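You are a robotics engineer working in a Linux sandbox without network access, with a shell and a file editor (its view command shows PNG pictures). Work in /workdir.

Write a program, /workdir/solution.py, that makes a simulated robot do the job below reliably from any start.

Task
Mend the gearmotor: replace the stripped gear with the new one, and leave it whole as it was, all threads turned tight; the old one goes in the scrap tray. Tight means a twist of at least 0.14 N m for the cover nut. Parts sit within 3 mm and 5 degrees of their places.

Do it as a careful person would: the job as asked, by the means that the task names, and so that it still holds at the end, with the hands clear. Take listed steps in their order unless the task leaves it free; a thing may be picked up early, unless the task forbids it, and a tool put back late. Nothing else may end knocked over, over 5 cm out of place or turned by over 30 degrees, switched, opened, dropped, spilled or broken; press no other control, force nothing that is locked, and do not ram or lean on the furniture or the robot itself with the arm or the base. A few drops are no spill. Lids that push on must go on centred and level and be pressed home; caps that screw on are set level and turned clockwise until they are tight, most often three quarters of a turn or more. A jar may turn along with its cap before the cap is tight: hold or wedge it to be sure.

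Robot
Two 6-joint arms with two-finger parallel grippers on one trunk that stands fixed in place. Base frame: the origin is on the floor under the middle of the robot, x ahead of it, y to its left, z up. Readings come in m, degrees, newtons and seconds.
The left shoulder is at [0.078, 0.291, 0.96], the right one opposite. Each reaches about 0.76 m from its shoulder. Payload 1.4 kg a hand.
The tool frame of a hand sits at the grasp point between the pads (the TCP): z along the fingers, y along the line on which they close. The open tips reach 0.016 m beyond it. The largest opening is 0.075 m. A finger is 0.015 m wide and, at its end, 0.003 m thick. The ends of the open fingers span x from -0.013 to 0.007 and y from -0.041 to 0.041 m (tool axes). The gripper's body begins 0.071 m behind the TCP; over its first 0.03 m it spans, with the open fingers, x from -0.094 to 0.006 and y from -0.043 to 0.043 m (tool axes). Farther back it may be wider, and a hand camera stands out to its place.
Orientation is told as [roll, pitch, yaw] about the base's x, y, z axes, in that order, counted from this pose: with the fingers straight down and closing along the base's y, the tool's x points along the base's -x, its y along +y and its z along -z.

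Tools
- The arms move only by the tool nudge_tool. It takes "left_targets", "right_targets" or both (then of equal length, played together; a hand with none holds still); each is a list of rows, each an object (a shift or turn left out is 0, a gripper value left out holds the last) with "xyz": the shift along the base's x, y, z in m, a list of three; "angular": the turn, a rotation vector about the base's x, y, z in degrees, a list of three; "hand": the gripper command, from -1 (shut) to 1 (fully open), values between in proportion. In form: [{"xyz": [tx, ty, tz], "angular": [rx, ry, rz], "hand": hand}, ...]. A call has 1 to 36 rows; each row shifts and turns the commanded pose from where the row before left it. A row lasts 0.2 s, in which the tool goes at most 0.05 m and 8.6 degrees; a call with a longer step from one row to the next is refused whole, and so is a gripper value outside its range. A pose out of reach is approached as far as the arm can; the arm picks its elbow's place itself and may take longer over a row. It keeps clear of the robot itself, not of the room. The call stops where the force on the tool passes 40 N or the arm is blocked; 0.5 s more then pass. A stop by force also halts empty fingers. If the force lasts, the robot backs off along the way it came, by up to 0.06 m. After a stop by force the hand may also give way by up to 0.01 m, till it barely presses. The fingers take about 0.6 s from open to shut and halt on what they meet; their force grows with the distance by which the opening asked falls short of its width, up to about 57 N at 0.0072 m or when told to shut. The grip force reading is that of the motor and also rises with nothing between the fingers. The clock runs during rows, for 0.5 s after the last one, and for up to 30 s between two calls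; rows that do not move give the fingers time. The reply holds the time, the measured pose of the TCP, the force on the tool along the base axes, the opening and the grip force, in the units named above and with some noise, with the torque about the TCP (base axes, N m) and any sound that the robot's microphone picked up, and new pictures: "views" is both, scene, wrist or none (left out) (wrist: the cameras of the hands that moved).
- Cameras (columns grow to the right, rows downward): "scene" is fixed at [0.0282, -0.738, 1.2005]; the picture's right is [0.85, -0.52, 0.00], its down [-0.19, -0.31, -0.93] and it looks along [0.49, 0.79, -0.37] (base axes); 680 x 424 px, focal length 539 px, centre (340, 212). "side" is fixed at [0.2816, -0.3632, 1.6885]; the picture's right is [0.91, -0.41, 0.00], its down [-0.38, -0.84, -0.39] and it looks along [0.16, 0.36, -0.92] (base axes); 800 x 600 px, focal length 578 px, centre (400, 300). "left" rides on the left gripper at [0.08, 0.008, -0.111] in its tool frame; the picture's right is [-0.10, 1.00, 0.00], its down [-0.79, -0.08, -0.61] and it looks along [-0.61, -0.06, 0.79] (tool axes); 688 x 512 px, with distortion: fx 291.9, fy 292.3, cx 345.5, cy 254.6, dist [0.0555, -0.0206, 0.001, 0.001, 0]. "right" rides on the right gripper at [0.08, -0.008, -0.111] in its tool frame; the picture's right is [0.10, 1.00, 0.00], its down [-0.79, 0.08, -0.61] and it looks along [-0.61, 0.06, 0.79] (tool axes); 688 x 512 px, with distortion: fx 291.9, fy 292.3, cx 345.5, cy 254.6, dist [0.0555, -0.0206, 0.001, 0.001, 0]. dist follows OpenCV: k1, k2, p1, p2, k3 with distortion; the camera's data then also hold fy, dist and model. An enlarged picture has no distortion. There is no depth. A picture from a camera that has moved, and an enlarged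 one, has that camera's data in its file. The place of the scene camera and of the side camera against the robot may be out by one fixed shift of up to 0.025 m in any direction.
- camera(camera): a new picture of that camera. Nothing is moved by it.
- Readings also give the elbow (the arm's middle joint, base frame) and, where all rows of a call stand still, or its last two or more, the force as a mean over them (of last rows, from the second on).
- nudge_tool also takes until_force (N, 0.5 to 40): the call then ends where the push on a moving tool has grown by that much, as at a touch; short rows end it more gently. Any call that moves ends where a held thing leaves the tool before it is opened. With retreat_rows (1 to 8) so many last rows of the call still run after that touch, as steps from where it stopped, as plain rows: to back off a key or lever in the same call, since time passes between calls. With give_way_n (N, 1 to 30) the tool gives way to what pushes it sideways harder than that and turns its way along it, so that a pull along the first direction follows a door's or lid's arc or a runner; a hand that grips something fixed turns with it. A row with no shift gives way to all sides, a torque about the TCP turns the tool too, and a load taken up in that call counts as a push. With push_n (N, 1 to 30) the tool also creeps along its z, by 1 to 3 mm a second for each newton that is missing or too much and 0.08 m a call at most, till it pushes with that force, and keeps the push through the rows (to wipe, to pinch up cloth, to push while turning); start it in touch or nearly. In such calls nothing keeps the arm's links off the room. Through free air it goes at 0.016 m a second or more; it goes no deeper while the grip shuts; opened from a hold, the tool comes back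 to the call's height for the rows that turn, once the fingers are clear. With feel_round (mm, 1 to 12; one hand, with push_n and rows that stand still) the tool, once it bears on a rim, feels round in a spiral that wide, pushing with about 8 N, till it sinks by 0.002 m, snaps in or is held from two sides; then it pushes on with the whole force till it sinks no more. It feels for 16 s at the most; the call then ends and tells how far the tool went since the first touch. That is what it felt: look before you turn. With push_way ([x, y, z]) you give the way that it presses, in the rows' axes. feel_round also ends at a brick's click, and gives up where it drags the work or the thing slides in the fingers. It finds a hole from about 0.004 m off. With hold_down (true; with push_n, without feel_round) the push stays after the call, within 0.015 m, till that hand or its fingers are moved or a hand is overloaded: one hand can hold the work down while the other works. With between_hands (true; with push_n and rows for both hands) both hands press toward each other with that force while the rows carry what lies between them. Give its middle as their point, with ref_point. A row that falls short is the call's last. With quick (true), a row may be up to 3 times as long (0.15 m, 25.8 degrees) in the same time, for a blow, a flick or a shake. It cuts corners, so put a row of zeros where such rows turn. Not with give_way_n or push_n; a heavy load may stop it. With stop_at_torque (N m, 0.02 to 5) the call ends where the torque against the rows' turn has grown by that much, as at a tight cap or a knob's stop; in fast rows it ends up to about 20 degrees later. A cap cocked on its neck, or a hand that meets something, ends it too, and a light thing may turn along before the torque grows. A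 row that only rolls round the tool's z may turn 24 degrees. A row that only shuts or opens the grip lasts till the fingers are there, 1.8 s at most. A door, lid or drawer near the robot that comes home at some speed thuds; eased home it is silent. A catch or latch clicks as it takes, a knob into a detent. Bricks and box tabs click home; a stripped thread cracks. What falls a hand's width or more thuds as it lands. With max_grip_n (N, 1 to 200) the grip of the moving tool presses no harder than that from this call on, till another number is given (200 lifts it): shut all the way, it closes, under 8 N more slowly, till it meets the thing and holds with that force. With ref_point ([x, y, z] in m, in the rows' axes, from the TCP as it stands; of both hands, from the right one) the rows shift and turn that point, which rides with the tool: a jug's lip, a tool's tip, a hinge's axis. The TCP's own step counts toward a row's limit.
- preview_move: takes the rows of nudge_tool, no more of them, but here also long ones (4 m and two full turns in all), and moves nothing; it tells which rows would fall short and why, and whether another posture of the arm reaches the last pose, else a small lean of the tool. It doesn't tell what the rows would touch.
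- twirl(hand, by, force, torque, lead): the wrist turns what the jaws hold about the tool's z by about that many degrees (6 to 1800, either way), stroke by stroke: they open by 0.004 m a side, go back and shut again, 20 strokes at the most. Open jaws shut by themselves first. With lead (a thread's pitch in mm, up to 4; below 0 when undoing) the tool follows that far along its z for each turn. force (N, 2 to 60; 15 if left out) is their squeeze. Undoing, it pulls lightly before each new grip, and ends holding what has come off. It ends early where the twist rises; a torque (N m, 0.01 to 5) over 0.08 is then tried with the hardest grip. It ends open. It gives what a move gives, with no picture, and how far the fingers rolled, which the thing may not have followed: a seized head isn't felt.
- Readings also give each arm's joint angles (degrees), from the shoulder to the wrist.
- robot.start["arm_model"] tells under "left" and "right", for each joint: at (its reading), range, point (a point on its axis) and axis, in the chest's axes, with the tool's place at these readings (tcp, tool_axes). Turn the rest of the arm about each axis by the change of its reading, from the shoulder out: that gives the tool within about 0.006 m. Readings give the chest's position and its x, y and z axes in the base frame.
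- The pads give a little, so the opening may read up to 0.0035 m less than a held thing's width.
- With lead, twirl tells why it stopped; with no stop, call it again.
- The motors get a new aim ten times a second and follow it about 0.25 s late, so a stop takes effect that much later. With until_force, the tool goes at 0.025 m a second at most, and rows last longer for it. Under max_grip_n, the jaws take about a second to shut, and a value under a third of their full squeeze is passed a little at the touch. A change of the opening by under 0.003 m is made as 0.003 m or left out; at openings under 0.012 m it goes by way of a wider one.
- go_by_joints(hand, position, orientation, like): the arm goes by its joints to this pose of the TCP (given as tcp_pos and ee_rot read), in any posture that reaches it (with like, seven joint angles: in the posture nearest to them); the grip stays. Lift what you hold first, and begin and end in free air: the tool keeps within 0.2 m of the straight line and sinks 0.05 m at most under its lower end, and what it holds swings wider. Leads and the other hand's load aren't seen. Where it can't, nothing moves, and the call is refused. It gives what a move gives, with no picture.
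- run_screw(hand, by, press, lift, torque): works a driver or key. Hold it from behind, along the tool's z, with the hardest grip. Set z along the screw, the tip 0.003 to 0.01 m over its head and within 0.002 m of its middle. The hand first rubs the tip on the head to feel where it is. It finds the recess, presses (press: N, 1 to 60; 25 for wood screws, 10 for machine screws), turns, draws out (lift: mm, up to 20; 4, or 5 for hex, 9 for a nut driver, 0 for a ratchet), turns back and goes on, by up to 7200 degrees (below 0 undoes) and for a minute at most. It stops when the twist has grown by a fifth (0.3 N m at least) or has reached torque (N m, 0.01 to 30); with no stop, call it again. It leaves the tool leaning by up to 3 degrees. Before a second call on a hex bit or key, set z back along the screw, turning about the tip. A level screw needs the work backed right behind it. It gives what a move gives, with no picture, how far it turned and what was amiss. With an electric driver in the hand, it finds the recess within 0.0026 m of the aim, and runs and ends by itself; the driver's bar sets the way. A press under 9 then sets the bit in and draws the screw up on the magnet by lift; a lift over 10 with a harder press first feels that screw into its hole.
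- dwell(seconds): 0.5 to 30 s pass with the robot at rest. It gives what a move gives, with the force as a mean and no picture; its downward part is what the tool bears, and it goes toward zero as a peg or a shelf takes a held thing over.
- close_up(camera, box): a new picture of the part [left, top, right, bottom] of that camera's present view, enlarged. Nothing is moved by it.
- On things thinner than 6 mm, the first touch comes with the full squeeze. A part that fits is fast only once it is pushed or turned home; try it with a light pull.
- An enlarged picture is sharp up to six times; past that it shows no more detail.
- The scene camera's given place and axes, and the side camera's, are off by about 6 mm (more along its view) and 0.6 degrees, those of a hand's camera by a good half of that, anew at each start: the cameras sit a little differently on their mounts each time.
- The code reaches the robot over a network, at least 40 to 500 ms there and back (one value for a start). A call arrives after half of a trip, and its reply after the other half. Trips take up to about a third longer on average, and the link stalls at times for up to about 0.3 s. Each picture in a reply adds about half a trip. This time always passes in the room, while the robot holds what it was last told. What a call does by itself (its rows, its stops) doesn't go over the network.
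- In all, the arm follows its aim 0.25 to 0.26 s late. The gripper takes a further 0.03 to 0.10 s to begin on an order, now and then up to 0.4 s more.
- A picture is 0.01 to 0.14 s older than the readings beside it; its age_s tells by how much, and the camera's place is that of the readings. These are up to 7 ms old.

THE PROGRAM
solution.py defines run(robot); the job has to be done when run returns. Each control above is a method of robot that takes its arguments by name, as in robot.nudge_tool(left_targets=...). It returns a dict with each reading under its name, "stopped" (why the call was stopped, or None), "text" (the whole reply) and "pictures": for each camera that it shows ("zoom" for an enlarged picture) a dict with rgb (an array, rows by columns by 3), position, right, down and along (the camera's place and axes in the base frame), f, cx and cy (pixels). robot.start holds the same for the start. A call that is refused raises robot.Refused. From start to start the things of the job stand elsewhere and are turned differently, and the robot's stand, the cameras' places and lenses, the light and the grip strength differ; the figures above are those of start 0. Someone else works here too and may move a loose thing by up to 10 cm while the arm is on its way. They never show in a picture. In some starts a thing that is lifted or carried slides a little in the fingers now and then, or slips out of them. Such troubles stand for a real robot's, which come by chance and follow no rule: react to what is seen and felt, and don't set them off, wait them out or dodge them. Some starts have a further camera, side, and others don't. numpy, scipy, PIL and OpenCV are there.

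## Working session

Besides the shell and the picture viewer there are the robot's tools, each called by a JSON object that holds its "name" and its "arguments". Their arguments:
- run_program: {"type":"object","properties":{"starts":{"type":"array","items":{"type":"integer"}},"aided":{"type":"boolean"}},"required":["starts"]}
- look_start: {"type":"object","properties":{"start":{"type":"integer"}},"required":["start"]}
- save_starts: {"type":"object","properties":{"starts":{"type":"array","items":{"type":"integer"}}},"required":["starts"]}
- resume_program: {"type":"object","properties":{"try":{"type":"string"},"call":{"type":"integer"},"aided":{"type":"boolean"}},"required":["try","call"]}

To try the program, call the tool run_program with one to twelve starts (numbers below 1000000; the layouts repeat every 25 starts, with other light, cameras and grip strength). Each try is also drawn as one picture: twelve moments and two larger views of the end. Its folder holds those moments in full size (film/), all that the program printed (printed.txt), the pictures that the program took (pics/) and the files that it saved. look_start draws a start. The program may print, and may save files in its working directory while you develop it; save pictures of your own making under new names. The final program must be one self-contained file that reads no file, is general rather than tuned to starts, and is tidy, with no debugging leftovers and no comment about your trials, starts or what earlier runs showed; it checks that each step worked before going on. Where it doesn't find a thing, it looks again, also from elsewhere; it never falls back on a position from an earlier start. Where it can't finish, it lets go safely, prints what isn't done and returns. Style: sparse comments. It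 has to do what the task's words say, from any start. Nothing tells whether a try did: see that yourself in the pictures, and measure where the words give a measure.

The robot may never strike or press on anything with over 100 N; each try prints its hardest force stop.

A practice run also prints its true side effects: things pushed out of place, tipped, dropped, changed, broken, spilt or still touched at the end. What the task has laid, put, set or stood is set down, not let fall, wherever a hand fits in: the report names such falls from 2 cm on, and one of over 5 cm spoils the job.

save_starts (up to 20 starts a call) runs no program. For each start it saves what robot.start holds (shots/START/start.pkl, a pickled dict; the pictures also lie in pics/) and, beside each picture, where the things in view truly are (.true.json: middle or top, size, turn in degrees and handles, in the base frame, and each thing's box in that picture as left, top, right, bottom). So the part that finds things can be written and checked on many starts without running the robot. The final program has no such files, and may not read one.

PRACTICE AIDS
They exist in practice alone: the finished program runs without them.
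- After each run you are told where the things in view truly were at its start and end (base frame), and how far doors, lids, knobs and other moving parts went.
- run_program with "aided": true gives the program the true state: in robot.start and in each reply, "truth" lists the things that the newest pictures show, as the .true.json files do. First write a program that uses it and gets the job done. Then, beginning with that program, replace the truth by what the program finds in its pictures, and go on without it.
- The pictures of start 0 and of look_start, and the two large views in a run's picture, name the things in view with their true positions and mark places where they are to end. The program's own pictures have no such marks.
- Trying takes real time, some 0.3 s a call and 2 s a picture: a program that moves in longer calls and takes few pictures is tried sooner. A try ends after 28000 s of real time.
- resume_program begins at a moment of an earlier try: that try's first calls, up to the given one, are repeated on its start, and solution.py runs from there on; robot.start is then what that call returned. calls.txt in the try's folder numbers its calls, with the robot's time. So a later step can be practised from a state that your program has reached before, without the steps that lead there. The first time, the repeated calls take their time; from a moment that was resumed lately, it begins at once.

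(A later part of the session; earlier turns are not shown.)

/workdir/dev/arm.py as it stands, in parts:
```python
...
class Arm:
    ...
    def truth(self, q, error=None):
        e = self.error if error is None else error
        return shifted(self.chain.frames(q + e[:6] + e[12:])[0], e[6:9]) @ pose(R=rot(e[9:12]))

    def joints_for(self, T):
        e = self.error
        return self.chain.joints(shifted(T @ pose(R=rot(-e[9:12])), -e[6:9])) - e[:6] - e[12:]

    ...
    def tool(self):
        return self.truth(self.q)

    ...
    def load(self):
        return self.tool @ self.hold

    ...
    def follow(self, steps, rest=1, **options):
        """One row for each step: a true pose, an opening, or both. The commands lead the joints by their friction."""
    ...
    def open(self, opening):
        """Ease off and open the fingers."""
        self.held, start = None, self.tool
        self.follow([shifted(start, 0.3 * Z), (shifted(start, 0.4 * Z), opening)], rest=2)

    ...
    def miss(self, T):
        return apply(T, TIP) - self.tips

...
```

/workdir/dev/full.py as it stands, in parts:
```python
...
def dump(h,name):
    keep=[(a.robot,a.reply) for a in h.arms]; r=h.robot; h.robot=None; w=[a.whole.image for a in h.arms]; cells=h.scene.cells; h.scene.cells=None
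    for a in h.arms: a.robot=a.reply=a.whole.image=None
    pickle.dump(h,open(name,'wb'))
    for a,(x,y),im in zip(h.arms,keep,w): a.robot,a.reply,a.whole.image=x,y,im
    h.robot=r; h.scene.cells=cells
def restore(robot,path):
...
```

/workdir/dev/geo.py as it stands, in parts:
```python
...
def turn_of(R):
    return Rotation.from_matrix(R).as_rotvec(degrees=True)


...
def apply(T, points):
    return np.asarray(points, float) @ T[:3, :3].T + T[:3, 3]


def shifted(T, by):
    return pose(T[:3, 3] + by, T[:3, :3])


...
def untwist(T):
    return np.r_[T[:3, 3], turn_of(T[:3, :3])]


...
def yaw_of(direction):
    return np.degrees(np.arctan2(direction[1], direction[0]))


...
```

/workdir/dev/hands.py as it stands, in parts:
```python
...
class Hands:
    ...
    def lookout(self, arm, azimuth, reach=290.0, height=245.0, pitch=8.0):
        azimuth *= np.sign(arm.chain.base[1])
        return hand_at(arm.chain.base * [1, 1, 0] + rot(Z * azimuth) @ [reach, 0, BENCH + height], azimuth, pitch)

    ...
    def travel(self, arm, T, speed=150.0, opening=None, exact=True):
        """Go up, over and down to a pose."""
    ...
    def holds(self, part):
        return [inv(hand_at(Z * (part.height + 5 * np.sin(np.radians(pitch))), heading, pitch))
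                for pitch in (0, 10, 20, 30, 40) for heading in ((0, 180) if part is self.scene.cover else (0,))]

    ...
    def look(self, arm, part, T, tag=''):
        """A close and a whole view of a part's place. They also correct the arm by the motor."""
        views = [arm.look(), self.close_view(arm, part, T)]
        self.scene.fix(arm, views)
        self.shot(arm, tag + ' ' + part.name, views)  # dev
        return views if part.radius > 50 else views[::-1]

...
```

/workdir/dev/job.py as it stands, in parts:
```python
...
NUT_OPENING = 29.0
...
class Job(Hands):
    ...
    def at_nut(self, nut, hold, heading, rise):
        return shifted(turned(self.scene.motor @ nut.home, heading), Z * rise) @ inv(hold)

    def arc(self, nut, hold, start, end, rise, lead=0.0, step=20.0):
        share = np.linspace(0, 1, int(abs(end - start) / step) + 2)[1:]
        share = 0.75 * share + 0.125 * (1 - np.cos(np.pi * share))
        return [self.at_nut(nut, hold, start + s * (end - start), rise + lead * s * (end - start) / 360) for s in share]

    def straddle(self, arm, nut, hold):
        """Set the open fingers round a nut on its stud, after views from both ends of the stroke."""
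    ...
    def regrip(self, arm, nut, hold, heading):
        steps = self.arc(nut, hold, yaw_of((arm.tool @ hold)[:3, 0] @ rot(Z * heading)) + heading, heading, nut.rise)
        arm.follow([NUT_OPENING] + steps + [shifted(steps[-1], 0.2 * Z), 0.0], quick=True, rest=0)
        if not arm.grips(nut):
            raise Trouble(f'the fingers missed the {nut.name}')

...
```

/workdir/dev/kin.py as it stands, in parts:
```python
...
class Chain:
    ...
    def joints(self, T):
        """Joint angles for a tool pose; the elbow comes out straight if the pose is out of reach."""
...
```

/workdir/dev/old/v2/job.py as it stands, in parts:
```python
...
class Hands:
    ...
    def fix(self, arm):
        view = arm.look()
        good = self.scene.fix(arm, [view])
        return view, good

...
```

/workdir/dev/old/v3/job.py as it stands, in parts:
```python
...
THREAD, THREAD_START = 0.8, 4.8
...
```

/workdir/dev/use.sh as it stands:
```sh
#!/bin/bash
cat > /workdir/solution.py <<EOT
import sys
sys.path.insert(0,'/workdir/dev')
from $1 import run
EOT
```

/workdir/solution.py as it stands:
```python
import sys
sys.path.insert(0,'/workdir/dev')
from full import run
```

View /workdir/runs/024_start0/film.png

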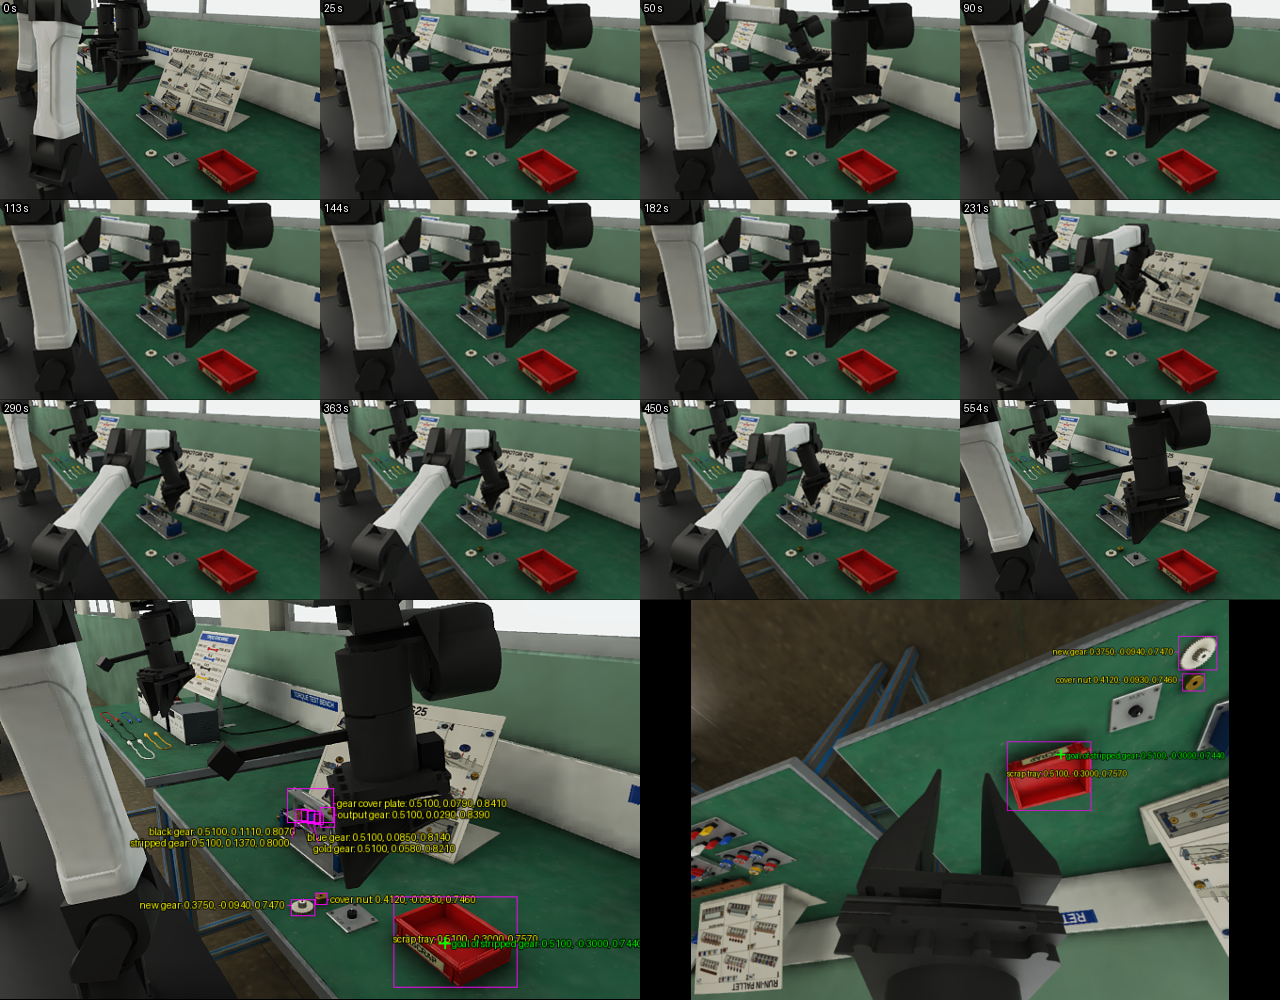

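```bash
cd /workdir; sed -n '/STEP 1/,/rise 0.60/p' runs/024_start0/printed.txt | cut -c1-250; sed -n 105,125p runs/024_start0/calls.txt; ls runs/024_start0 runs/024_start0/film; grep -v '^   \(fix\|sight\|shot\)' runs/024_start23/printed.txt | cut -c1-400 | head -30
```

```text
STEP 1 call 105 real 671
== remove second nut at 220.3
   choose second nut l20:0.20 l30:0.50 l40:0.50 r20:0.85 r30:0.80 r40:0.65
   fix right True 0.89 maha 16.5 dtool [-4.98 -5.86 -5.79] [-0.58  0.12  0.18]
   fix right False 0.15 maha 9.3 dtool [0. 0. 0.] [0. 0. 0.]
   fix right True 0.84 maha 5.9 dtool [2.28 4.41 2.48] [ 0.67 -0.57 -0.19]
   stroke right 20 -33 102
  254.1 r rise 0.30 [ 97.59   5.9  111.87] w 18.8 F [-3.7 -2.3  1.1] T [ 0.1  -0.09 -0.05] 
  259.7 r rise 0.60 [ 98.04   4.77 109.1 ] w 18.6 F [-4.7 -2.7 -0.1] T [ 0.07 -0.19 -0.03] 
105 220.3 s nudge_tool
106 224.6 s nudge_tool
107 231.4 s nudge_tool
108 231.8 s camera
109 238.2 s nudge_tool
110 238.6 s camera
111 242.9 s nudge_tool
112 243.2 s camera
113 245.8 s nudge_tool
114 247.6 s nudge_tool
115 249.4 s nudge_tool
116 251.9 s nudge_tool
117 254.1 s nudge_tool
118 257.4 s nudge_tool
119 259.7 s nudge_tool
120 262.9 s nudge_tool
121 265.2 s nudge_tool
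122 268.4 s nudge_tool
123 270.6 s nudge_tool
124 273.9 s nudge_tool
125 276.1 s nudge_tool
runs/024_start0:
calls.txt
film
film.png
log.pkl
pics
printed.txt
solution.py
state0.pkl
state1.pkl

runs/024_start0/film:
00_0s.png
01_25s.png
02_50s.png
03_90s.png
04_113s.png
05_144s.png
06_182s.png
07_231s.png
08_290s.png
09_363s.png
10_450s.png
11_554s.png
   anchor left True [  79.16    7.58 -112.15]
   anchor right True [  80.47  -10.28 -113.47]
motor [510.26  33.47 740.  ] -90.14485173063252
   found scrap tray [381.45   6.7   -0.  ] tilt 0.0
   found new gear [126.04 -51.93  -0.34] tilt 3.6
   choose cover l30:1.54 l40:1.49 r40:1.50
STEP 0 call 38 real 123
== remove first nut at 44.2
   choose first nut l0:0.00 l10:1.55 l20:1.15 l30:0.95 l40:0.75 r40:-0.30
   stroke left 10 -121 74
   82.9 l rise 0.43 [-95.91  -1.34 106.52] w 18.6 F [ 3.  -1.6  1.7] T [ 0.13  0.2  -0.02] 
   follow: ['time: 85.2', 'left hand out of reach, approached as far as the arm can: row 6 (row 6: joint 6 at its end (1 is at the shoulder); short by 0.011 m and 24.0 degrees)', "left joints allow a turn about the tool's z of: [10.0, 0.0]"] q [ -19.06   54.4    50.74   81.44   93.63 -118.29] cmd [-21.5   53.13  53.62  74.95  79.12  98.5 ] [ 8.64 17.04 -4.74]
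Trouble: the left arm fell short.
   follow: ['time: 88.0', 'left hand out of reach, approached as far as the arm can: row 3 (row 3: joint 4, 6 at its end (1 is at the shoulder); short by 0.004 m and 1.0 degrees)', "left joints allow a turn about the tool's z of: [0.0, 0.0]"] q [ -19.78   53.98   49.26   87.47   91.8  -116.85] cmd [ -19.08   54.69   45.93   86.32   93.45 -117.3 ] [20.58  4.17  6.82]
Trouble: the left arm fell short.
   choose first nut l0:0.00 l10:1.50 l20:1.15 l30:0.95 l40:0.75 r40:-0.30
   choose first nut l0:0.00 l10:1.50 l20:1.15 l30:0.95 l40:0.75 r40:-0.30
   stroke left 10 -121 69
  115.7 l rise 0.86 [-96.98  -0.81 105.88] w 18.6 F [ 3.8 -1.7  3.2] T [ 0.05  0.29 -0.05] 
   follow: ['time: 117.8', 'left hand out of reach, approached as far as the arm can: row 6 (row 6: joint 4, 6 at its end (1 is at the shoulder); short by 0.011 m and 24.0 degrees)', "left joints allow a turn about the tool's z of: [10.0, 0.0]"] q [ -19.22   54.88   49.81   82.1    94.11 -118.01] cmd [-21.5   53.03  53.67  74.91  78.94  98.57] [ 8.48 16.53 -4.19]
Trouble: the left arm fell short.
   follow: ['time: 120.6', 'left hand out of reach, approached as far as the arm can: row 3 (row 3: joint 4, 6 at its end (1 is at the shoulder); short by 0.008 m and 0.0 degrees)', "left joints allow a turn about the tool's z of: [0.0, 0.0]"] q [ -19.71   54.99   48.07   87.72   91.34 -117.32] cmd [ -19.2    56.     43.31   87.58   93.77 -117.3 ] [21.09  4.52 10.16]
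Trouble: the left arm fell short.
   choose first nut l0:0.00 l10:1.45 l20:1.15 l30:0.95 l40:0.75 r40:-0.30
   choose first nut l0:0.00 l10:1.45 l20:1.15 l30:0.95 l40:0.75 r40:-0.30
   stroke left 10 -121 69
  148.3 l rise 1.28 [-96.93  -0.8  105.58] w 18.6 F [ 4.  -0.9  1.1] T [-0.15  0.   -0.06] 
   follow: ['time: 150.5', 'left hand out of reach, approached as far as the arm can: row 6 (row 6: joint 6 at its end (1 is at the shoulder); short by 0.011 m and 24.0 degrees)', "left joints allow a turn about the tool's z of: [10.0, 0.0]"] q [ -19.19   54.29   51.08   81.14   93.89 -118.43] cmd [-21.49  53.04  53.6   74.97  78.92  98.49] [ 8.68 16.73 -3.23]
Trouble: the left arm fell short.
   follow: ['time: 153.3', 'left hand out of reach, approached as far as the arm can: row 3 (row 3: joint 4, 6 at its end (1 is at the shoulder); short by 0.004 m and 1.0 degrees)', "left joints allow a turn about the tool's z of: [0.0, 0.0]"] q [ -19.62   54.47   48.03   88.01   91.76 -117.05] cmd [ -19.17   54.73   45.97   85.99   93.8  -117.3 ] [19.07  3.67  4.71]
```

```bash
cd /workdir; cat dev/t_plan.py; cat > dev/exp16.py <<'EOF'
import full
from full import *
def run(robot):
    h=restore(robot,'024_start0/state1.pkl'); sc=h.scene
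    for a in h.arms: a.command=a.reading.copy()
    print('bend',h.arms[1].chain.bend,h.arms[1].chain.upper,h.arms[1].chain.fore,h.arms[1].chain.limits.T)
    l,r=h.arms; h.busy=None
    l.go(shifted(l.tool,Z*50),100); h.travel(l,h.lookout(l,*LOOKOUTS[-1]),200,exact=False)
    nut=sc.nuts[1]
    def rep(tag,T):
        print(f'{r.reply["time"]:6.1f}',tag,'cmd',r.chain.joints(r.command),'dq',r.q-r.chain.joints(r.command),'tip',-r.miss(T),'F',r.force,'J',r.reply['right_joint angles'] if 0 else '')
    for k,(lo,hi) in((2,(-33,102)),(3,(-33,102)),(4,(-25,95))):
        hold=h.holds(nut)[k]; print('pitch',10*k)
        h.travel(r,h.at_nut(nut,hold,35,30),exact=False)
        a=35
        for quick in(True,False):
            for b in (hi,lo,hi-15,lo+15):
                st=h.arc(nut,hold,a,b,30); a=b
                try:
                    r.follow(st,rest=0,quick=quick); rep(f'q{int(quick)} {b:4d} end ',st[-1])
                    r.follow([],rest=4); rep(f'q{int(quick)} {b:4d} rest',st[-1])
                except Trouble as t: print(t)
EOF
bash dev/use.sh exp16
```

```text
from job import *
import time,io,contextlib,pickle,json,glob,sys
np.set_printoptions(suppress=True,linewidth=200,precision=0)
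class R: pass
seen=set()
for s in range(25):
    r=R(); r.start=pickle.load(open(f'/workdir/shots/{s}/start.pkl','rb')); h=Job(r); sc=h.scene; d={}
    for f in glob.glob(f'/workdir/shots/{s}/pics/*.true.json'):
        for x in json.load(open(f))['things']:
            if 'centre' in x: d[x['name']]=x
    c=d['gear cover plate']; sc.motor=pose([*1000*np.array(c['centre'][:2]),740],rot(Z*c['yaw']))
    key=tuple(sc.motor[:2,3].round())
    for a in h.arms: a.anchored=True
    out=[]
    def ch(p,T):
        with contextlib.redirect_stdout(io.StringIO()): m,a,hold=h.choose(p,[T])
        x=f'{p.name[:4]} {a.side[0]}{angle_between(hold[2,:3],-Z):.0f} {m:.1f}'
        if p in sc.nuts: lo,hi=h.stroke(a,p,hold); x+=f' {hi-lo:.0f}'
        out.append(x)
    P=lambda n: pose([*1000*np.array(d[n]['centre'][:2]),740],rot(Z*d[n]['yaw']))
    if 'new gear' in d: ch(sc.new,P('new gear'))
    if 'scrap tray' in d: sc.tray.T=P('scrap tray')
    if key not in seen:
        for p in [*sc.nuts,sc.cover,*sc.gears[::-1],sc.old]: ch(p,sc.where(p)); p.seated=False
    if sc.tray.T is not None: sc.old.seated=False; ch(sc.old,shifted(sc.tray.T,4*Z))
    seen.add(key); print(s,key,' | '.join(out))
```

{"name": "run_program", "arguments": {"starts": [0]}}

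```text
start 0: the program ran to its end; ended at 128 s after 53 calls; force stops 0; side effects: none; picture: runs/025_start0/film.png
truly, at the start (base frame, m): new gear middle [0.375, -0.094, 0.747], turned 123.0 degrees; black gear middle [0.51, 0.111, 0.807], turned -90.0 degrees; blue gear middle [0.51, 0.085, 0.814], turned -90.0 degrees; gold gear middle [0.51, 0.058, 0.821], turned -90.0 degrees; output gear middle [0.51, 0.029, 0.839], turned -90.0 degrees; gear cover plate middle [0.51, 0.08, 0.841], turned -90.0 degrees; cover nut middle [0.51, 0.178, 0.845], turned -90.0 degrees; cover nut middle [0.51, -0.018, 0.845], turned -90.0 degrees; stripped gear middle [0.51, 0.137, 0.8], turned -90.0 degrees; scrap tray top [0.51, -0.3, 0.744], turned -90.0 degrees; scrap tray middle [0.51, -0.3, 0.757], turned -90.0 degrees
truly, at the end (base frame, m): new gear middle [0.375, -0.094, 0.747], turned 123.0 degrees; black gear middle [0.51, 0.111, 0.807], turned -90.0 degrees; blue gear middle [0.51, 0.085, 0.814], turned -90.0 degrees; gold gear middle [0.51, 0.058, 0.821], turned -90.0 degrees; output gear middle [0.51, 0.029, 0.839], turned -90.0 degrees; gear cover plate middle [0.51, 0.08, 0.841], turned -90.0 degrees; cover nut middle [0.51, 0.178, 0.845], turned -90.0 degrees; cover nut middle [0.51, -0.018, 0.845], turned -90.0 degrees; stripped gear middle [0.51, 0.137, 0.8], turned -90.0 degrees; scrap tray top [0.51, -0.3, 0.744], turned -90.0 degrees; leaflet middle [0.736, 0.11, 0.873], turned -76.0 degrees; scrap tray middle [0.51, -0.3, 0.757], turned -90.0 degrees
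-0.85  0.12 -0.35] tip [ 0.46 -0.08  0.92] F [-0.8 -1.  -0.2] J 
pitch 40
  92.9 q1   95 end  cmd [ 24.59  45.55  66.08  46.78 126.59 -61.28] dq [ 0.23 -0.33  0.05 -0.11 -0.23  0.56] tip [-0.45  0.86  1.13] F [-2.7 -1.1 -0.4] J 
  94.5 q1   95 rest cmd [ 24.59  45.55  66.08  46.78 126.59 -61.28] dq [ 0.27 -0.36 -0.04 -0.   -0.34  0.52] tip [-0.44  0.93  1.6 ] F [-1.8 -0.7 -0.4] J 
  96.8 q1  -25 end  cmd [42.51 45.89 65.45 47.5  52.23 65.27] dq [-0.19 -0.9   1.42 -0.99  0.26 -0.44] tip [-1.   -1.66 -0.42] F [-3.1 -2.6 -0.1] J 
  98.4 q1  -25 rest cmd [42.51 45.89 65.45 47.5  52.23 65.27] dq [-0.21 -0.9   1.32 -0.89  0.23 -0.3 ] tip [-0.8  -1.75 -0.02] F [-0.1 -1.2 -0.4] J 
 100.4 q1   80 end  cmd [ 25.93  38.13  79.87  30.25 120.35 -43.08] dq [ 0.15 -0.31  0.1  -0.25 -0.12  0.38] tip [0.23 0.8  0.97] F [-1.5 -0.2  0.1] J 
 102.1 q1   80 rest cmd [ 25.93  38.13  79.87  30.25 120.35 -43.08] dq [ 0.12 -0.37  0.15 -0.23 -0.1   0.35] tip [0.14 0.51 1.17] F [-2.2  0.2 -0.7] J 
 103.9 q1  -10 end  cmd [41.2  38.35 79.45 30.77 58.36 47.01] dq [-0.38 -0.29  0.17 -0.31  0.09 -0.59] tip [ 1.89 -2.08  0.54] F [-1.3 -1.6 -1. ] J 
 105.6 q1  -10 rest cmd [41.2  38.35 79.45 30.77 58.36 47.01] dq [-0.18 -0.22  0.05 -0.02  0.   -0.24] tip [ 0.57 -1.    0.29] F [-1.  -1.2 -0.2] J 
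 109.6 q0   95 end  cmd [ 24.59  45.55  66.08  46.78 126.59 -61.28] dq [ 0.08 -0.97  1.49 -1.2  -0.22  0.42] tip [-0.86 -0.78  0.04] F [-4.3 -0.9 -0.8] J 
 111.3 q0   95 rest cmd [ 24.59  45.55  66.08  46.78 126.59 -61.28] dq [ 0.13 -1.01  1.4  -1.1  -0.33  0.38] tip [-0.85 -0.72  0.51] F [-1.5  0.3  0. ] J 
 115.7 q0  -25 end  cmd [42.51 45.89 65.45 47.5  52.23 65.27] dq [-0.15 -0.41  0.19 -0.22  0.49 -0.59] tip [-0.26  0.41  0.86] F [-0.4 -1.4  0. ] J 
 117.4 q0  -25 rest cmd [42.51 45.89 65.45 47.5  52.23 65.27] dq [-0.15 -0.33 -0.02  0.02  0.45 -0.52] tip [-0.27  0.29  1.09] F [-0.1 -1.3 -0.4] J 
 121.4 q0   80 end  cmd [ 25.93  38.13  79.87  30.25 120.35 -43.08] dq [ 0.23 -0.64  0.76 -0.66 -0.17  0.18] tip [-1.06  0.64  0.54] F [-2.4 -0.8  0.1] J 
 123.0 q0   80 rest cmd [ 25.93  38.13  79.87  30.25 120.35 -43.08] dq [ 0.22 -0.69  0.82 -0.74 -0.23  0.21] tip [-0.83  0.45  0.71] F [-0.6 -0.9 -0.2] J 
 126.5 q0  -10 end  cmd [41.2  38.35 79.45 30.77 58.36 47.01] dq [-0.18 -0.66  1.04 -0.87  0.12 -0.48] tip [-0.38 -1.56 -0.48] F [-1.5 -1.2 -0.8] J 
 128.1 q0  -10 rest cmd [41.2  38.35 79.45 30.77 58.36 47.01] dq [-0.2  -0.68  1.08 -0.88  0.26 -0.55] tip [-0.61 -1.55 -0.7 ] F [-0.8 -1.5  0.3] J
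```

```bash
cd /workdir; head -40 runs/025_start0/printed.txt | cut -c1-220
```

```text
bend 13.772131769660788 264.0106247862007 252.25830016076776 [[-148.  -88.    2.  -88.    2. -118.]
 [ 173.  118.  175.   88.  178.  118.]]
pitch 20
   9.3 q1  102 end  cmd [ 31.08  59.83  35.45  72.78 108.47 -66.32] dq [ 0.26 -1.4   1.9  -1.65 -0.21  0.63] tip [0.17 1.76 2.15] F [-3.6 -2.4 -0.5] J 
  10.9 q1  102 rest cmd [ 31.08  59.83  35.45  72.78 108.47 -66.32] dq [ 0.24 -0.63  0.54 -0.59 -0.2   0.17] tip [0.09 1.33 1.48] F [-1.7 -0.1 -0.4] J 
  13.3 q1  -33 end  cmd [36.03 60.74 33.68 74.24 70.3  71.25] dq [-0.09 -1.17  2.34 -1.51  0.33 -0.24] tip [-1.35 -0.22 -1.96] F [-4.1 -2.6 -1.5] J 
  14.9 q1  -33 rest cmd [36.03 60.74 33.68 74.24 70.3  71.25] dq [-0.09 -1.01  2.25 -1.22  0.22 -0.21] tip [-2.1  -1.22 -3.03] F [-2.8 -1.6 -0.9] J 
  17.2 q1   87 end  cmd [ 31.4   54.63  45.45  63.22 105.83 -50.5 ] dq [ 0.17 -0.42  0.99 -0.44 -0.31  0.3 ] tip [-1.99 -1.15 -2.64] F [-4.8 -2.4  0.6] J 
  18.8 q1   87 rest cmd [ 31.4   54.63  45.45  63.22 105.83 -50.5 ] dq [ 0.16 -0.46  0.86 -0.44 -0.31  0.17] tip [-1.36 -0.8  -1.69] F [-1.2 -1.2 -0.5] J 
  20.8 q1  -18 end  cmd [35.73 55.18 44.4  64.24 72.79 55.4 ] dq [-0.37 -0.36  0.34 -0.02  0.57 -0.7 ] tip [-0.59 -2.11 -0.25] F [-0.4 -0.7  0.6] J 
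  22.5 q1  -18 rest cmd [35.73 55.18 44.4  64.24 72.79 55.4 ] dq [-0.23 -0.45  0.08  0.28  0.45 -0.4 ] tip [-1.15 -1.27  1.73] F [-1.8 -1.7 -1.4] J 
  26.7 q0  102 end  cmd [ 31.08  59.83  35.45  72.78 108.47 -66.32] dq [ 0.12 -1.44  2.84 -1.23 -0.41  0.21] tip [-3.15 -2.85 -2.21] F [-1.6 -1.7 -0.8] J 
  28.4 q0  102 rest cmd [ 31.08  59.83  35.45  72.78 108.47 -66.32] dq [ 0.07 -1.29  1.87 -0.98 -0.42  0.17] tip [-0.71 -1.86  1.02] F [-3.1 -0.9 -1.5] J 
  33.3 q0  -33 end  cmd [36.03 60.74 33.68 74.24 70.3  71.25] dq [-0.21 -1.13  1.64 -0.96  0.4  -0.57] tip [-0.82 -1.02  0.72] F [-3.7 -3.3 -0.3] J 
  35.0 q0  -33 rest cmd [36.03 60.74 33.68 74.24 70.3  71.25] dq [-0.2  -1.09  1.41 -0.93  0.44 -0.52] tip [-0.39 -0.37  1.46] F [-1.  -1.2 -0.4] J 
  39.3 q0   87 end  cmd [ 31.4   54.63  45.45  63.22 105.83 -50.5 ] dq [ 0.03 -0.84  1.19 -0.75 -0.31 -0.03] tip [-0.06 -1.46  0.19] F [-3.3 -1.4 -1.3] J 
  40.9 q0   87 rest cmd [ 31.4   54.63  45.45  63.22 105.83 -50.5 ] dq [ 0.04 -0.87  1.12 -0.66 -0.31 -0.02] tip [-0.15 -1.47  0.69] F [-2.2 -1.   0. ] J 
  45.0 q0  -18 end  cmd [35.73 55.18 44.4  64.24 72.79 55.4 ] dq [-0.36 -0.72  0.98 -0.65  0.54 -0.7 ] tip [-0.13 -1.65  0.04] F [-2.4 -1.4 -1.1] J 
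  46.6 q0  -18 rest cmd [35.73 55.18 44.4  64.24 72.79 55.4 ] dq [-0.34 -0.74  0.96 -0.63  0.57 -0.79] tip [-0.22 -1.55  0.33] F [-1.6 -1.8 -0.6] J 
pitch 30
  51.2 q1  102 end  cmd [ 27.62  53.63  48.51  63.5  118.33 -68.47] dq [ 0.11 -1.04  2.24 -1.5  -0.29  0.48] tip [-1.82 -1.37 -2.95] F [-1.2 -0.4 -0.5] J 
  52.8 q1  102 rest cmd [ 27.62  53.63  48.51  63.5  118.33 -68.47] dq [ 0.01 -0.82  2.56 -1.22 -0.21  0.08] tip [-3.8  -3.29 -6.42] F [-2.6 -1.5 -1.3] J 
  55.0 q1  -33 end  cmd [39.5  54.65 46.59 65.31 60.39 73.56] dq [-0.34 -1.15  1.92 -1.12  0.56 -0.68] tip [-1.33 -2.42 -0.8 ] F [-2.3 -2.4 -2.1] J 
  56.7 q1  -33 rest cmd [39.5  54.65 46.59 65.31 60.39 73.56] dq [-0.37 -1.25  2.04 -1.12  0.66 -0.69] tip [-1.66 -2.61 -0.61] F [-2.9 -2.2 -0.4] J 
  59.1 q1   87 end  cmd [ 28.33  46.46  61.92  49.54 114.56 -51.38] dq [-0.   -0.46  0.35 -0.22 -0.11  0.34] tip [-0.03 -0.86  0.84] F [-4.1 -1.6 -0.8] J 
  60.8 q1   87 rest cmd [ 28.33  46.46  61.92  49.54 114.56 -51.38] dq [ 0.   -0.47  0.09  0.19 -0.1  -0.06] tip [-0.26 -1.07  1.86] F [-0.9  0.3  0.1] J 
  62.9 q1  -18 end  cmd [38.84 47.11 60.7  50.87 63.92 56.41] dq [-0.44 -0.51  0.44 -0.54  0.59 -0.7 ] tip [ 1.32 -1.33  0.71] F [-2.9 -2.9 -0.1] J 
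  64.5 q1  -18 rest cmd [38.84 47.11 60.7  50.87 63.92 56.41] dq [-0.37 -0.49  0.24 -0.46  0.65 -0.77] tip [ 1.23 -0.3   1.48] F [-1.  -2.4  0.2] J 
  68.9 q0  102 end  cmd [ 27.62  53.63  48.51  63.5  118.33 -68.47] dq [ 0.09 -1.    1.41 -0.87  0.11  0.23] tip [-1.53 -0.03  0.87] F [-3.7 -1.3 -0.2] J 
  70.5 q0  102 rest cmd [ 27.62  53.63  48.51  63.5  118.33 -68.47] dq [ 0.09 -0.78  0.79 -0.32  0.06  0.16] tip [-1.44 -0.14  1.7 ] F [-0.5 -0.8  0.2] J 
  75.2 q0  -33 end  cmd [39.5  54.65 46.59 65.31 60.39 73.56] dq [-0.25 -0.83  1.4  -1.16  0.38 -0.57] tip [ 0.05 -0.87 -0.86] F [-0.7 -0.8  0.1] J 
  76.8 q0  -33 rest cmd [39.5  54.65 46.59 65.31 60.39 73.56] dq [-0.25 -0.88  1.45 -1.22  0.39 -0.52] tip [ 0.15 -0.75 -0.68] F [-1.4 -1.3 -0.3] J 
  81.0 q0   87 end  cmd [ 28.33  46.46  61.92  49.54 114.56 -51.38] dq [ 0.21 -0.42  0.52 -0.47 -0.38  0.18] tip [-0.32  0.11 -0.41] F [-3.8 -2.4 -0.5] J 
  82.7 q0   87 rest cmd [ 28.33  46.46  61.92  49.54 114.56 -51.38] dq [ 0.07 -0.25  0.05 -0.12 -0.33  0.04] tip [ 0.79 -0.6   0.3 ] F [-2.2  0.8 -0.6] J 
  86.8 q0  -18 end  cmd [38.84 47.11 60.7  50.87 63.92 56.41] dq [-0.11 -0.93  1.26 -1.16  0.05 -0.32] tip [ 0.3  -0.38  0.89] F [ 0.  -0.6 -0.5] J 
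  88.4 q0  -18 rest cmd [38.84 47.11 60.7  50.87 63.92 56.41] dq [-0.12 -0.7   0.83 -0.85  0.12 -0.35] tip [ 0.46 -0.08  0.92] F [-0.8 -1.  -0.2] J 
pitch 40
  92.9 q1   95 end  cmd [ 24.59  45.55  66.08  46.78 126.59 -61.28] dq [ 0.23 -0.33  0.05 -0.11 -0.23  0.56] tip [-0.45  0.86  1.13] F [-2.7 -1.1 -0.4] J 
  94.5 q1   95 rest cmd [ 24.59  45.55  66.08  46.78 126.59 -61.28] dq [ 0.27 -0.36 -0.04 -0.   -0.34  0.52] tip [-0.44  0.93  1.6 ] F [-1.8 -0.7 -0.4] J 
  96.8 q1  -25 end  cmd [42.51 45.89 65.45 47.5  52.23 65.27] dq [-0.19 -0.9   1.42 -0.99  0.26 -0.44] tip [-1.   -1.66 -0.42] F [-3.1 -2.6 -0.1] J 
```

```bash
cd /workdir; cat > dev/exp17.py <<'EOF'
import full
from full import *
import copy
def run(robot):
    h=restore(robot,'024_start0/state1.pkl'); sc=h.scene
    for a in h.arms: a.command=a.reading.copy()
    l,r=h.arms; h.busy=None
    l.go(shifted(l.tool,Z*50),100); h.travel(l,h.lookout(l,*LOOKOUTS[-1]),200,exact=False)
    nut=sc.nuts[1]; sc.nuts[0].seated=True; M=inv(sc.motor)
    def rep(tag,see=True):
        cq=r.chain.joints(r.command); s=''
        if see:
            keep=r.error.copy(),r.doubt.copy(),r.fixed_at
            import io,contextlib
            with contextlib.redirect_stdout(io.StringIO()):
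                r.doubt=r.doubt+np.diag(r.DOUBT**2)*np.r_[np.zeros(12),np.ones(6)*4]
                v=r.look(); ok=sc.fix(r,[v])
            s=f'true {ok} {apply(M,r.tips)} tilt {turn_of((M@r.tool@hold)[:3,:3]@rot(-Z*yaw_of((M@r.tool@hold)[:3,0])))[:2]}'
            r.error,r.doubt,r.fixed_at=keep
        print(f'{r.reply["time"]:6.1f}',tag,'cmd',cq.round(1),'dq',r.q-cq,'cmdtip',apply(M,apply(r.truth(cq),TIP)).round(1),'tip',apply(M,r.tips).round(1),'F',r.force,'w',round(r.width,1),s)
    for k in (2,4):
        hold=h.holds(nut)[k]; print('pitch',10*k)
        lo,hi=h.straddle(r,nut,hold); rep('placed')
        for n in range(2):
            h.regrip(r,nut,hold,lo); rep('grip  ')
            r.follow(h.arc(nut,hold,lo,hi,nut.rise,THREAD),quick=True,rest=0); rep('turned')
            nut.rise+=THREAD*(hi-lo)/360
            r.go(h.at_nut(nut,hold,hi,nut.rise+9),45); rep('pull 9')
            r.go(h.at_nut(nut,hold,hi,nut.rise+18),45); rep('pull18')
            r.go(h.at_nut(nut,hold,hi,nut.rise),45); rep('back  ')
        r.open(NUT_OPENING); rep('open  ')
EOF
bash dev/use.sh exp17
```

```text
(no output)
```

{"name": "run_program", "arguments": {"starts": [0]}}

```text
start 0: the program crashed; ended at 31 s after 13 calls; force stops 0; side effects: none; picture: runs/026_start0/film.png
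truly, at the start (base frame, m): new gear middle [0.375, -0.094, 0.747], turned 123.0 degrees; black gear middle [0.51, 0.111, 0.807], turned -90.0 degrees; blue gear middle [0.51, 0.085, 0.814], turned -90.0 degrees; gold gear middle [0.51, 0.058, 0.821], turned -90.0 degrees; output gear middle [0.51, 0.029, 0.839], turned -90.0 degrees; gear cover plate middle [0.51, 0.08, 0.841], turned -90.0 degrees; cover nut middle [0.51, 0.178, 0.845], turned -90.0 degrees; cover nut middle [0.51, -0.018, 0.845], turned -90.0 degrees; stripped gear middle [0.51, 0.137, 0.8], turned -90.0 degrees; scrap tray top [0.51, -0.3, 0.744], turned -90.0 degrees; scrap tray middle [0.51, -0.3, 0.757], turned -90.0 degrees
truly, at the end (base frame, m): new gear middle [0.375, -0.094, 0.747], turned 123.0 degrees; black gear middle [0.51, 0.111, 0.807], turned -90.0 degrees; blue gear middle [0.51, 0.085, 0.814], turned -90.0 degrees; gold gear middle [0.51, 0.058, 0.821], turned -90.0 degrees; output gear middle [0.51, 0.029, 0.839], turned -90.0 degrees; gear cover plate middle [0.51, 0.08, 0.841], turned -90.0 degrees; cover nut middle [0.51, 0.178, 0.845], turned -90.0 degrees; cover nut middle [0.51, -0.018, 0.845], turned -90.0 degrees; stripped gear middle [0.51, 0.137, 0.8], turned -90.0 degrees; scrap tray top [0.51, -0.3, 0.744], turned -90.0 degrees; leaflet middle [0.736, 0.11, 0.873], turned -76.0 degrees; scrap tray middle [0.51, -0.3, 0.757], turned -90.0 degrees
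pitch 20
   fix right True 0.89 maha 15.3 dtool [-4.71 -5.95 -6.4 ] [-0.77  0.3   0.15]
   fix right True 0.84 maha 20.5 dtool [ -7.87  -0.77 -11.79] [-0.92  1.07  0.47]
   fix right False 0.19 maha 13.9 dtool [0. 0. 0.] [0. 0. 0.]
   stroke right 20 -28 102
  27.9 placed cmd [33.5 48.1 60.7 43.4 89.   2.6] dq [-0.12  0.48 -0.42  0.64  0.04 -0.12] cmdtip [ 97.7  -0.2 106.5] tip [ 99.5  -1.1 104. ] F [ 0.6  0.6 -0.1] w 29.3 true True [ 95.57   7.28 116.67] tilt [1.71 0.53]
Traceback (most recent call last):
  File "/workdir/dev/exp17.py", line 25, in run
    h.regrip(r,nut,hold,lo); rep('grip  ')
    ~~~~~~~~^^^^^^^^^^^^^^^
  File "/workdir/dev/job.py", line 96, in regrip
    raise Trouble(f'the fingers missed the {nut.name}')
arm.Trouble: the fingers missed the second nut
```

```bash
cd /workdir; cat runs/026_start0/printed.txt | cut -c1-260
```

```text
pitch 20
   fix right True 0.89 maha 15.3 dtool [-4.71 -5.95 -6.4 ] [-0.77  0.3   0.15]
   fix right True 0.84 maha 20.5 dtool [ -7.87  -0.77 -11.79] [-0.92  1.07  0.47]
   fix right False 0.19 maha 13.9 dtool [0. 0. 0.] [0. 0. 0.]
   stroke right 20 -28 102
  27.9 placed cmd [33.5 48.1 60.7 43.4 89.   2.6] dq [-0.12  0.48 -0.42  0.64  0.04 -0.12] cmdtip [ 97.7  -0.2 106.5] tip [ 99.5  -1.1 104. ] F [ 0.6  0.6 -0.1] w 29.3 true True [ 95.57   7.28 116.67] tilt [1.71 0.53]
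Traceback (most recent call last):
  File "/workdir/dev/exp17.py", line 25, in run
    h.regrip(r,nut,hold,lo); rep('grip  ')
    ~~~~~~~~^^^^^^^^^^^^^^^
  File "/workdir/dev/job.py", line 96, in regrip
    raise Trouble(f'the fingers missed the {nut.name}')
arm.Trouble: the fingers missed the second nut
```

```bash
cd /workdir/dev; cat > t_res.py <<'EOF'
import sys,pickle
from full import *
run,side=sys.argv[1],sys.argv[2]
L=[x for x in pickle.load(open(f'/workdir/runs/{run}/log.pkl','rb'))['log'] if x['side']==side and x['met']>0.6]
o=pickle.load(open(f'/workdir/runs/{run}/state0.pkl','rb')); a=o.arms[side=='right']
def resid(e,x):
    seen=inv(a.truth(x['q'],e)@x['camera'])@x['motor']
    return untwist(inv(seen)@x['T'])
def f(p):
    e=np.r_[p,np.zeros(6)]; out=[p/a.DOUBT[:12]]
    for x in L:
        J=np.array([(resid(e+0.01*np.eye(18)[12+k],x)-resid(e,x))/0.01 for k in range(6)]).T if 'W' not in x else None
        if J is not None:
            C=np.linalg.inv(x['info']+1e-4*np.eye(6))+J@np.diag(a.DOUBT[12:]**2)@J.T; x['W']=np.linalg.cholesky(np.linalg.inv(C)).T
        out.append(x['W']@resid(e,x))
    return np.concatenate(out)
p=least_squares(f,a.error[:12]).x; print(p); a.error=np.r_[p,np.zeros(6)]
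for x in L:
    T=x['motor']@inv(x['T'])@inv(x['camera']); 
    print(x['q'].round(0),'dq',(a.joints_for(T)-x['q']).round(2),'dtip',(apply(T,TIP)-apply(a.truth(x['q']),TIP)).round(1),round(x['met'],2),x['force'])
EOF
python t_res.py 024_start0 right
```

```text
[  1.54   2.23  -2.94   5.94   0.34  -0.98  21.4  -14.9    2.23   0.05   0.43  -1.12]
[38. 14. 82. 76. 90. -0.] dq [-0.41 -0.15  0.63 -0.7   0.09 -0.08] dtip [ 1.8 -1.2 -2. ] 0.89 [ 1.  -0.8  1.2]
[14. 31. 66. 75. 90. -1.] dq [ 0.19 -0.28  0.01 -0.16  0.17  0.43] dtip [0.1 2.2 1.7] 0.91 [ 1.  -0.8  1.2]
[-15.  14.  84.  75.  90.   0.] dq [ 0.84 -1.2   1.38 -0.69  0.19  1.11] dtip [-1.6  6.5  0.5] 0.76 [ 1.  -0.8  1.2]
[-25.  -3. 102.  73.  90.   0.] dq [ 1.29 -1.58  2.26 -1.58  0.19  1.49] dtip [ 0.   7.6 -3.6] 0.77 [ 1.  -0.8  1.2]
[ 31.  62.  32.  75. 109. -72.] dq [-0.27 -0.22  0.15  0.07  0.11 -0.28] dtip [ 1.  -1.9  1.2] 0.89 [-3.4 -2.   0. ]
[34. 48. 59. 48. 88.  2.] dq [-0.04 -0.12 -0.32 -0.12 -0.06  0.18] dtip [2.  0.9 2.8] 0.84 [2.4 1.9 0.8]
[ 31.  61.  34.  73. 109. -67.] dq [-0.09  0.32 -0.75  0.61 -0.29 -0.09] dtip [ 0.6 -1.7  0.4] 0.89 [-1.3 -0.7 -0.1]
[36. 61. 33. 73. 71. 71.] dq [ 0.12  0.1  -0.24  0.04  0.08 -0.22] dtip [-0.5  1.3  0.2] 0.86 [-1.6 -1.8 -0.3]
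[33. 48. 59. 48. 89.  3.] dq [ 0.03  0.04 -0.13  0.03 -0.04  0.09] dtip [0.2 0.4 0.3] 0.86 [ 1.3  1.3 -0.3]
[ 31.  65.  27.  73. 109. -67.] dq [ 0.09 -1.54  3.65 -1.54 -0.65 -0.03] dtip [-2.3 -3.  -3.1] 0.81 [ 1.5  1.4 -1.3]
[ 28.  61.  38.  67. 120. -75.] dq [-0.03  0.3  -0.8   0.28  0.01 -0.05] dtip [1.4 0.5 1.1] 0.91 [ 0.3 -0.3  4.4]
[39. 56. 50. 61. 61. 78.] dq [-0.12  0.51 -0.88 -0.1   0.1  -0.1 ] dtip [ 2.9  1.5 -0.2] 0.87 [-2.1 -2.2 -1. ]
[33. 38. 83. 25. 91.  2.] dq [-0.09 -0.27  0.27  0.36  0.05  0.19] dtip [-1.8 -1.8  0.2] 0.79 [ 0.9  0.7 -0.4]
[ 31.  61.  35.  71. 108. -62.] dq [-0.1  -0.13  0.48 -0.35  0.01 -0.02] dtip [ 0.5 -0.8 -1. ] 0.84 [-1.8 -1.5 -0.4]
[36. 61. 33. 73. 70. 71.] dq [ 0.09  0.68 -1.1   0.43  0.23 -0.43] dtip [-0.3  1.6 -1.1] 0.83 [-3.5 -3.5 -0.5]
[33. 48. 58. 48. 89.  5.] dq [-0.    0.1  -0.08 -0.01 -0.05  0.17] dtip [ 0.2  0.1 -0.4] 0.87 [3.9 1.2 1. ]
[ 31.  61.  34.  72. 108. -61.] dq [-0.08 -0.26  0.42 -0.16 -0.3  -0.07] dtip [ 0.6 -1.6  0.2] 0.88 [-4.1 -2.1 -1.4]
[36. 62. 31. 75. 70. 71.] dq [ 0.06  0.52 -0.79  0.5   0.11 -0.32] dtip [-0.9  0.4 -1.1] 0.86 [ 0.6  1.  -0.2]
[33. 48. 57. 48. 89.  5.] dq [ 0.07  0.06 -0.07 -0.    0.01  0.14] dtip [-0.2  0.8 -0.2] 0.86 [3.5 3.5 1.6]
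[ 31.  61.  32.  73. 109. -61.] dq [-0.09 -0.49  1.15 -0.51  0.01 -0.06] dtip [-0.5 -1.2 -0.9] 0.83 [-3.4 -2.6 -0.8]
[36. 61. 32. 74. 70. 71.] dq [ 0.05  0.5  -1.01  0.44  0.08 -0.27] dtip [0.2 0.9 0.1] 0.85 [-3.1 -3.2 -0.7]
[33. 48. 58. 49. 89.  5.] dq [ 0.1   0.01 -0.07 -0.03  0.03  0.11] dtip [-0.3  1.2  0.3] 0.85 [ 1.4  0.7 -0.7]
[ 31.  61.  32.  73. 108. -61.] dq [-0.02 -0.41  0.85 -0.2  -0.36  0.01] dtip [-0.6 -1.9 -0.4] 0.85 [-0.7 -0.9  0.3]
[36. 63. 29. 75. 71. 71.] dq [ 0.12  0.4  -0.2   0.63  0.05 -0.23] dtip [-3.  -0.8 -2.8] 0.84 [-3.7 -2.9 -1.4]
[33. 48. 57. 48. 89.  5.] dq [-0.02  0.09 -0.09 -0.05 -0.08  0.24] dtip [ 0.5  0.1 -0.3] 0.85 [3.4 2.1 0.9]
```

```bash
cd /workdir/dev; ls ../runs/*/log.pkl; head -50 t_sag2.py | cut -c1-220; cat > t_res2.py <<'EOF'
import sys,pickle,glob,os
from full import *
class R: pass
r=R(); r.start=pickle.load(open('/workdir/shots/0/start.pkl','rb'))
D={}
for f in sorted(glob.glob('/workdir/runs/*/log.pkl')):
    try: L=pickle.load(open(f,'rb'))['log']
    except Exception as e: print(f,e); continue
    for side in('left','right'):
        l=[x for x in L if x['side']==side and x['met']>0.6]
        if len(l)>6: D[f.split('/')[3],side]=l; print(f,side,len(l))
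pickle.dump(D,open('/tmp/fixes.pkl','wb'))
EOF
python t_res2.py
```

```text
../runs/004_start20/log.pkl
../runs/010_start16/log.pkl
../runs/010_start20/log.pkl
../runs/010_start23/log.pkl
../runs/010_start6/log.pkl
../runs/011_start0/log.pkl
../runs/011_start16/log.pkl
../runs/011_start2/log.pkl
../runs/011_start20/log.pkl
../runs/011_start23/log.pkl
../runs/011_start5/log.pkl
../runs/011_start6/log.pkl
../runs/011_start9/log.pkl
../runs/012_start6/log.pkl
../runs/013_start6/log.pkl
../runs/015_start6/log.pkl
../runs/016_start0/log.pkl
../runs/016_start16/log.pkl
../runs/016_start6/log.pkl
../runs/024_start0/log.pkl
../runs/024_start16/log.pkl
../runs/024_start23/log.pkl
../runs/024_start6/log.pkl
import sys,pickle
from kin import *
np.set_printoptions(suppress=True,linewidth=220,precision=2)
w=np.array([1,1,-1,1,1,1.])
for s in (16,23,6,20,0,2,5,9):
    D=pickle.load(open(f'/workdir/runs/011_start{s}/log.pkl','rb')); L=D['L']
    for k in (0,1):
        c=D['chains'][k]
        idx=[i+j for i in range(28,len(L)-8,9) for j in range(1,7)]
        sg=np.array([1 if L[i]['tag']=='up' else -1 for i in idx])
        def res(p):
            return np.array([c.joints(pose(L[i]['C'][k][:3,3]+p[:3],L[i]['C'][k][:3,:3]@rot(p[3:6])))[0]-L[i]['q'][k]-g*w*p[6:] for i,g in zip(idx,sg)])
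        p=least_squares(lambda p:res(p).ravel(),np.r_[np.zeros(6),np.ones(6)*.3]).x
        r=res(p).reshape(-1,6,6)
        print(s,k,'fric',p[6:],'sd',r.std((0,1)),'pose-mean sd',r.mean(1).std(0))
/workdir/runs/004_start20/log.pkl list indices must be integers or slices, not str
/workdir/runs/010_start16/log.pkl right 38
/workdir/runs/010_start20/log.pkl left 17
/workdir/runs/010_start23/log.pkl left 48
/workdir/runs/010_start23/log.pkl right 10
/workdir/runs/010_start6/log.pkl left 54
/workdir/runs/011_start0/log.pkl 'log'
/workdir/runs/011_start16/log.pkl 'log'
/workdir/runs/011_start2/log.pkl 'log'
/workdir/runs/011_start20/log.pkl 'log'
/workdir/runs/011_start23/log.pkl 'log'
/workdir/runs/011_start5/log.pkl 'log'
/workdir/runs/011_start6/log.pkl 'log'
/workdir/runs/011_start9/log.pkl 'log'
/workdir/runs/012_start6/log.pkl left 19
/workdir/runs/013_start6/log.pkl 'log'
/workdir/runs/015_start6/log.pkl left 10
/workdir/runs/016_start0/log.pkl left 7
/workdir/runs/016_start6/log.pkl left 11
/workdir/runs/024_start0/log.pkl left 10
/workdir/runs/024_start0/log.pkl right 25
/workdir/runs/024_start16/log.pkl right 33
/workdir/runs/024_start23/log.pkl left 18
/workdir/runs/024_start6/log.pkl left 31
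```

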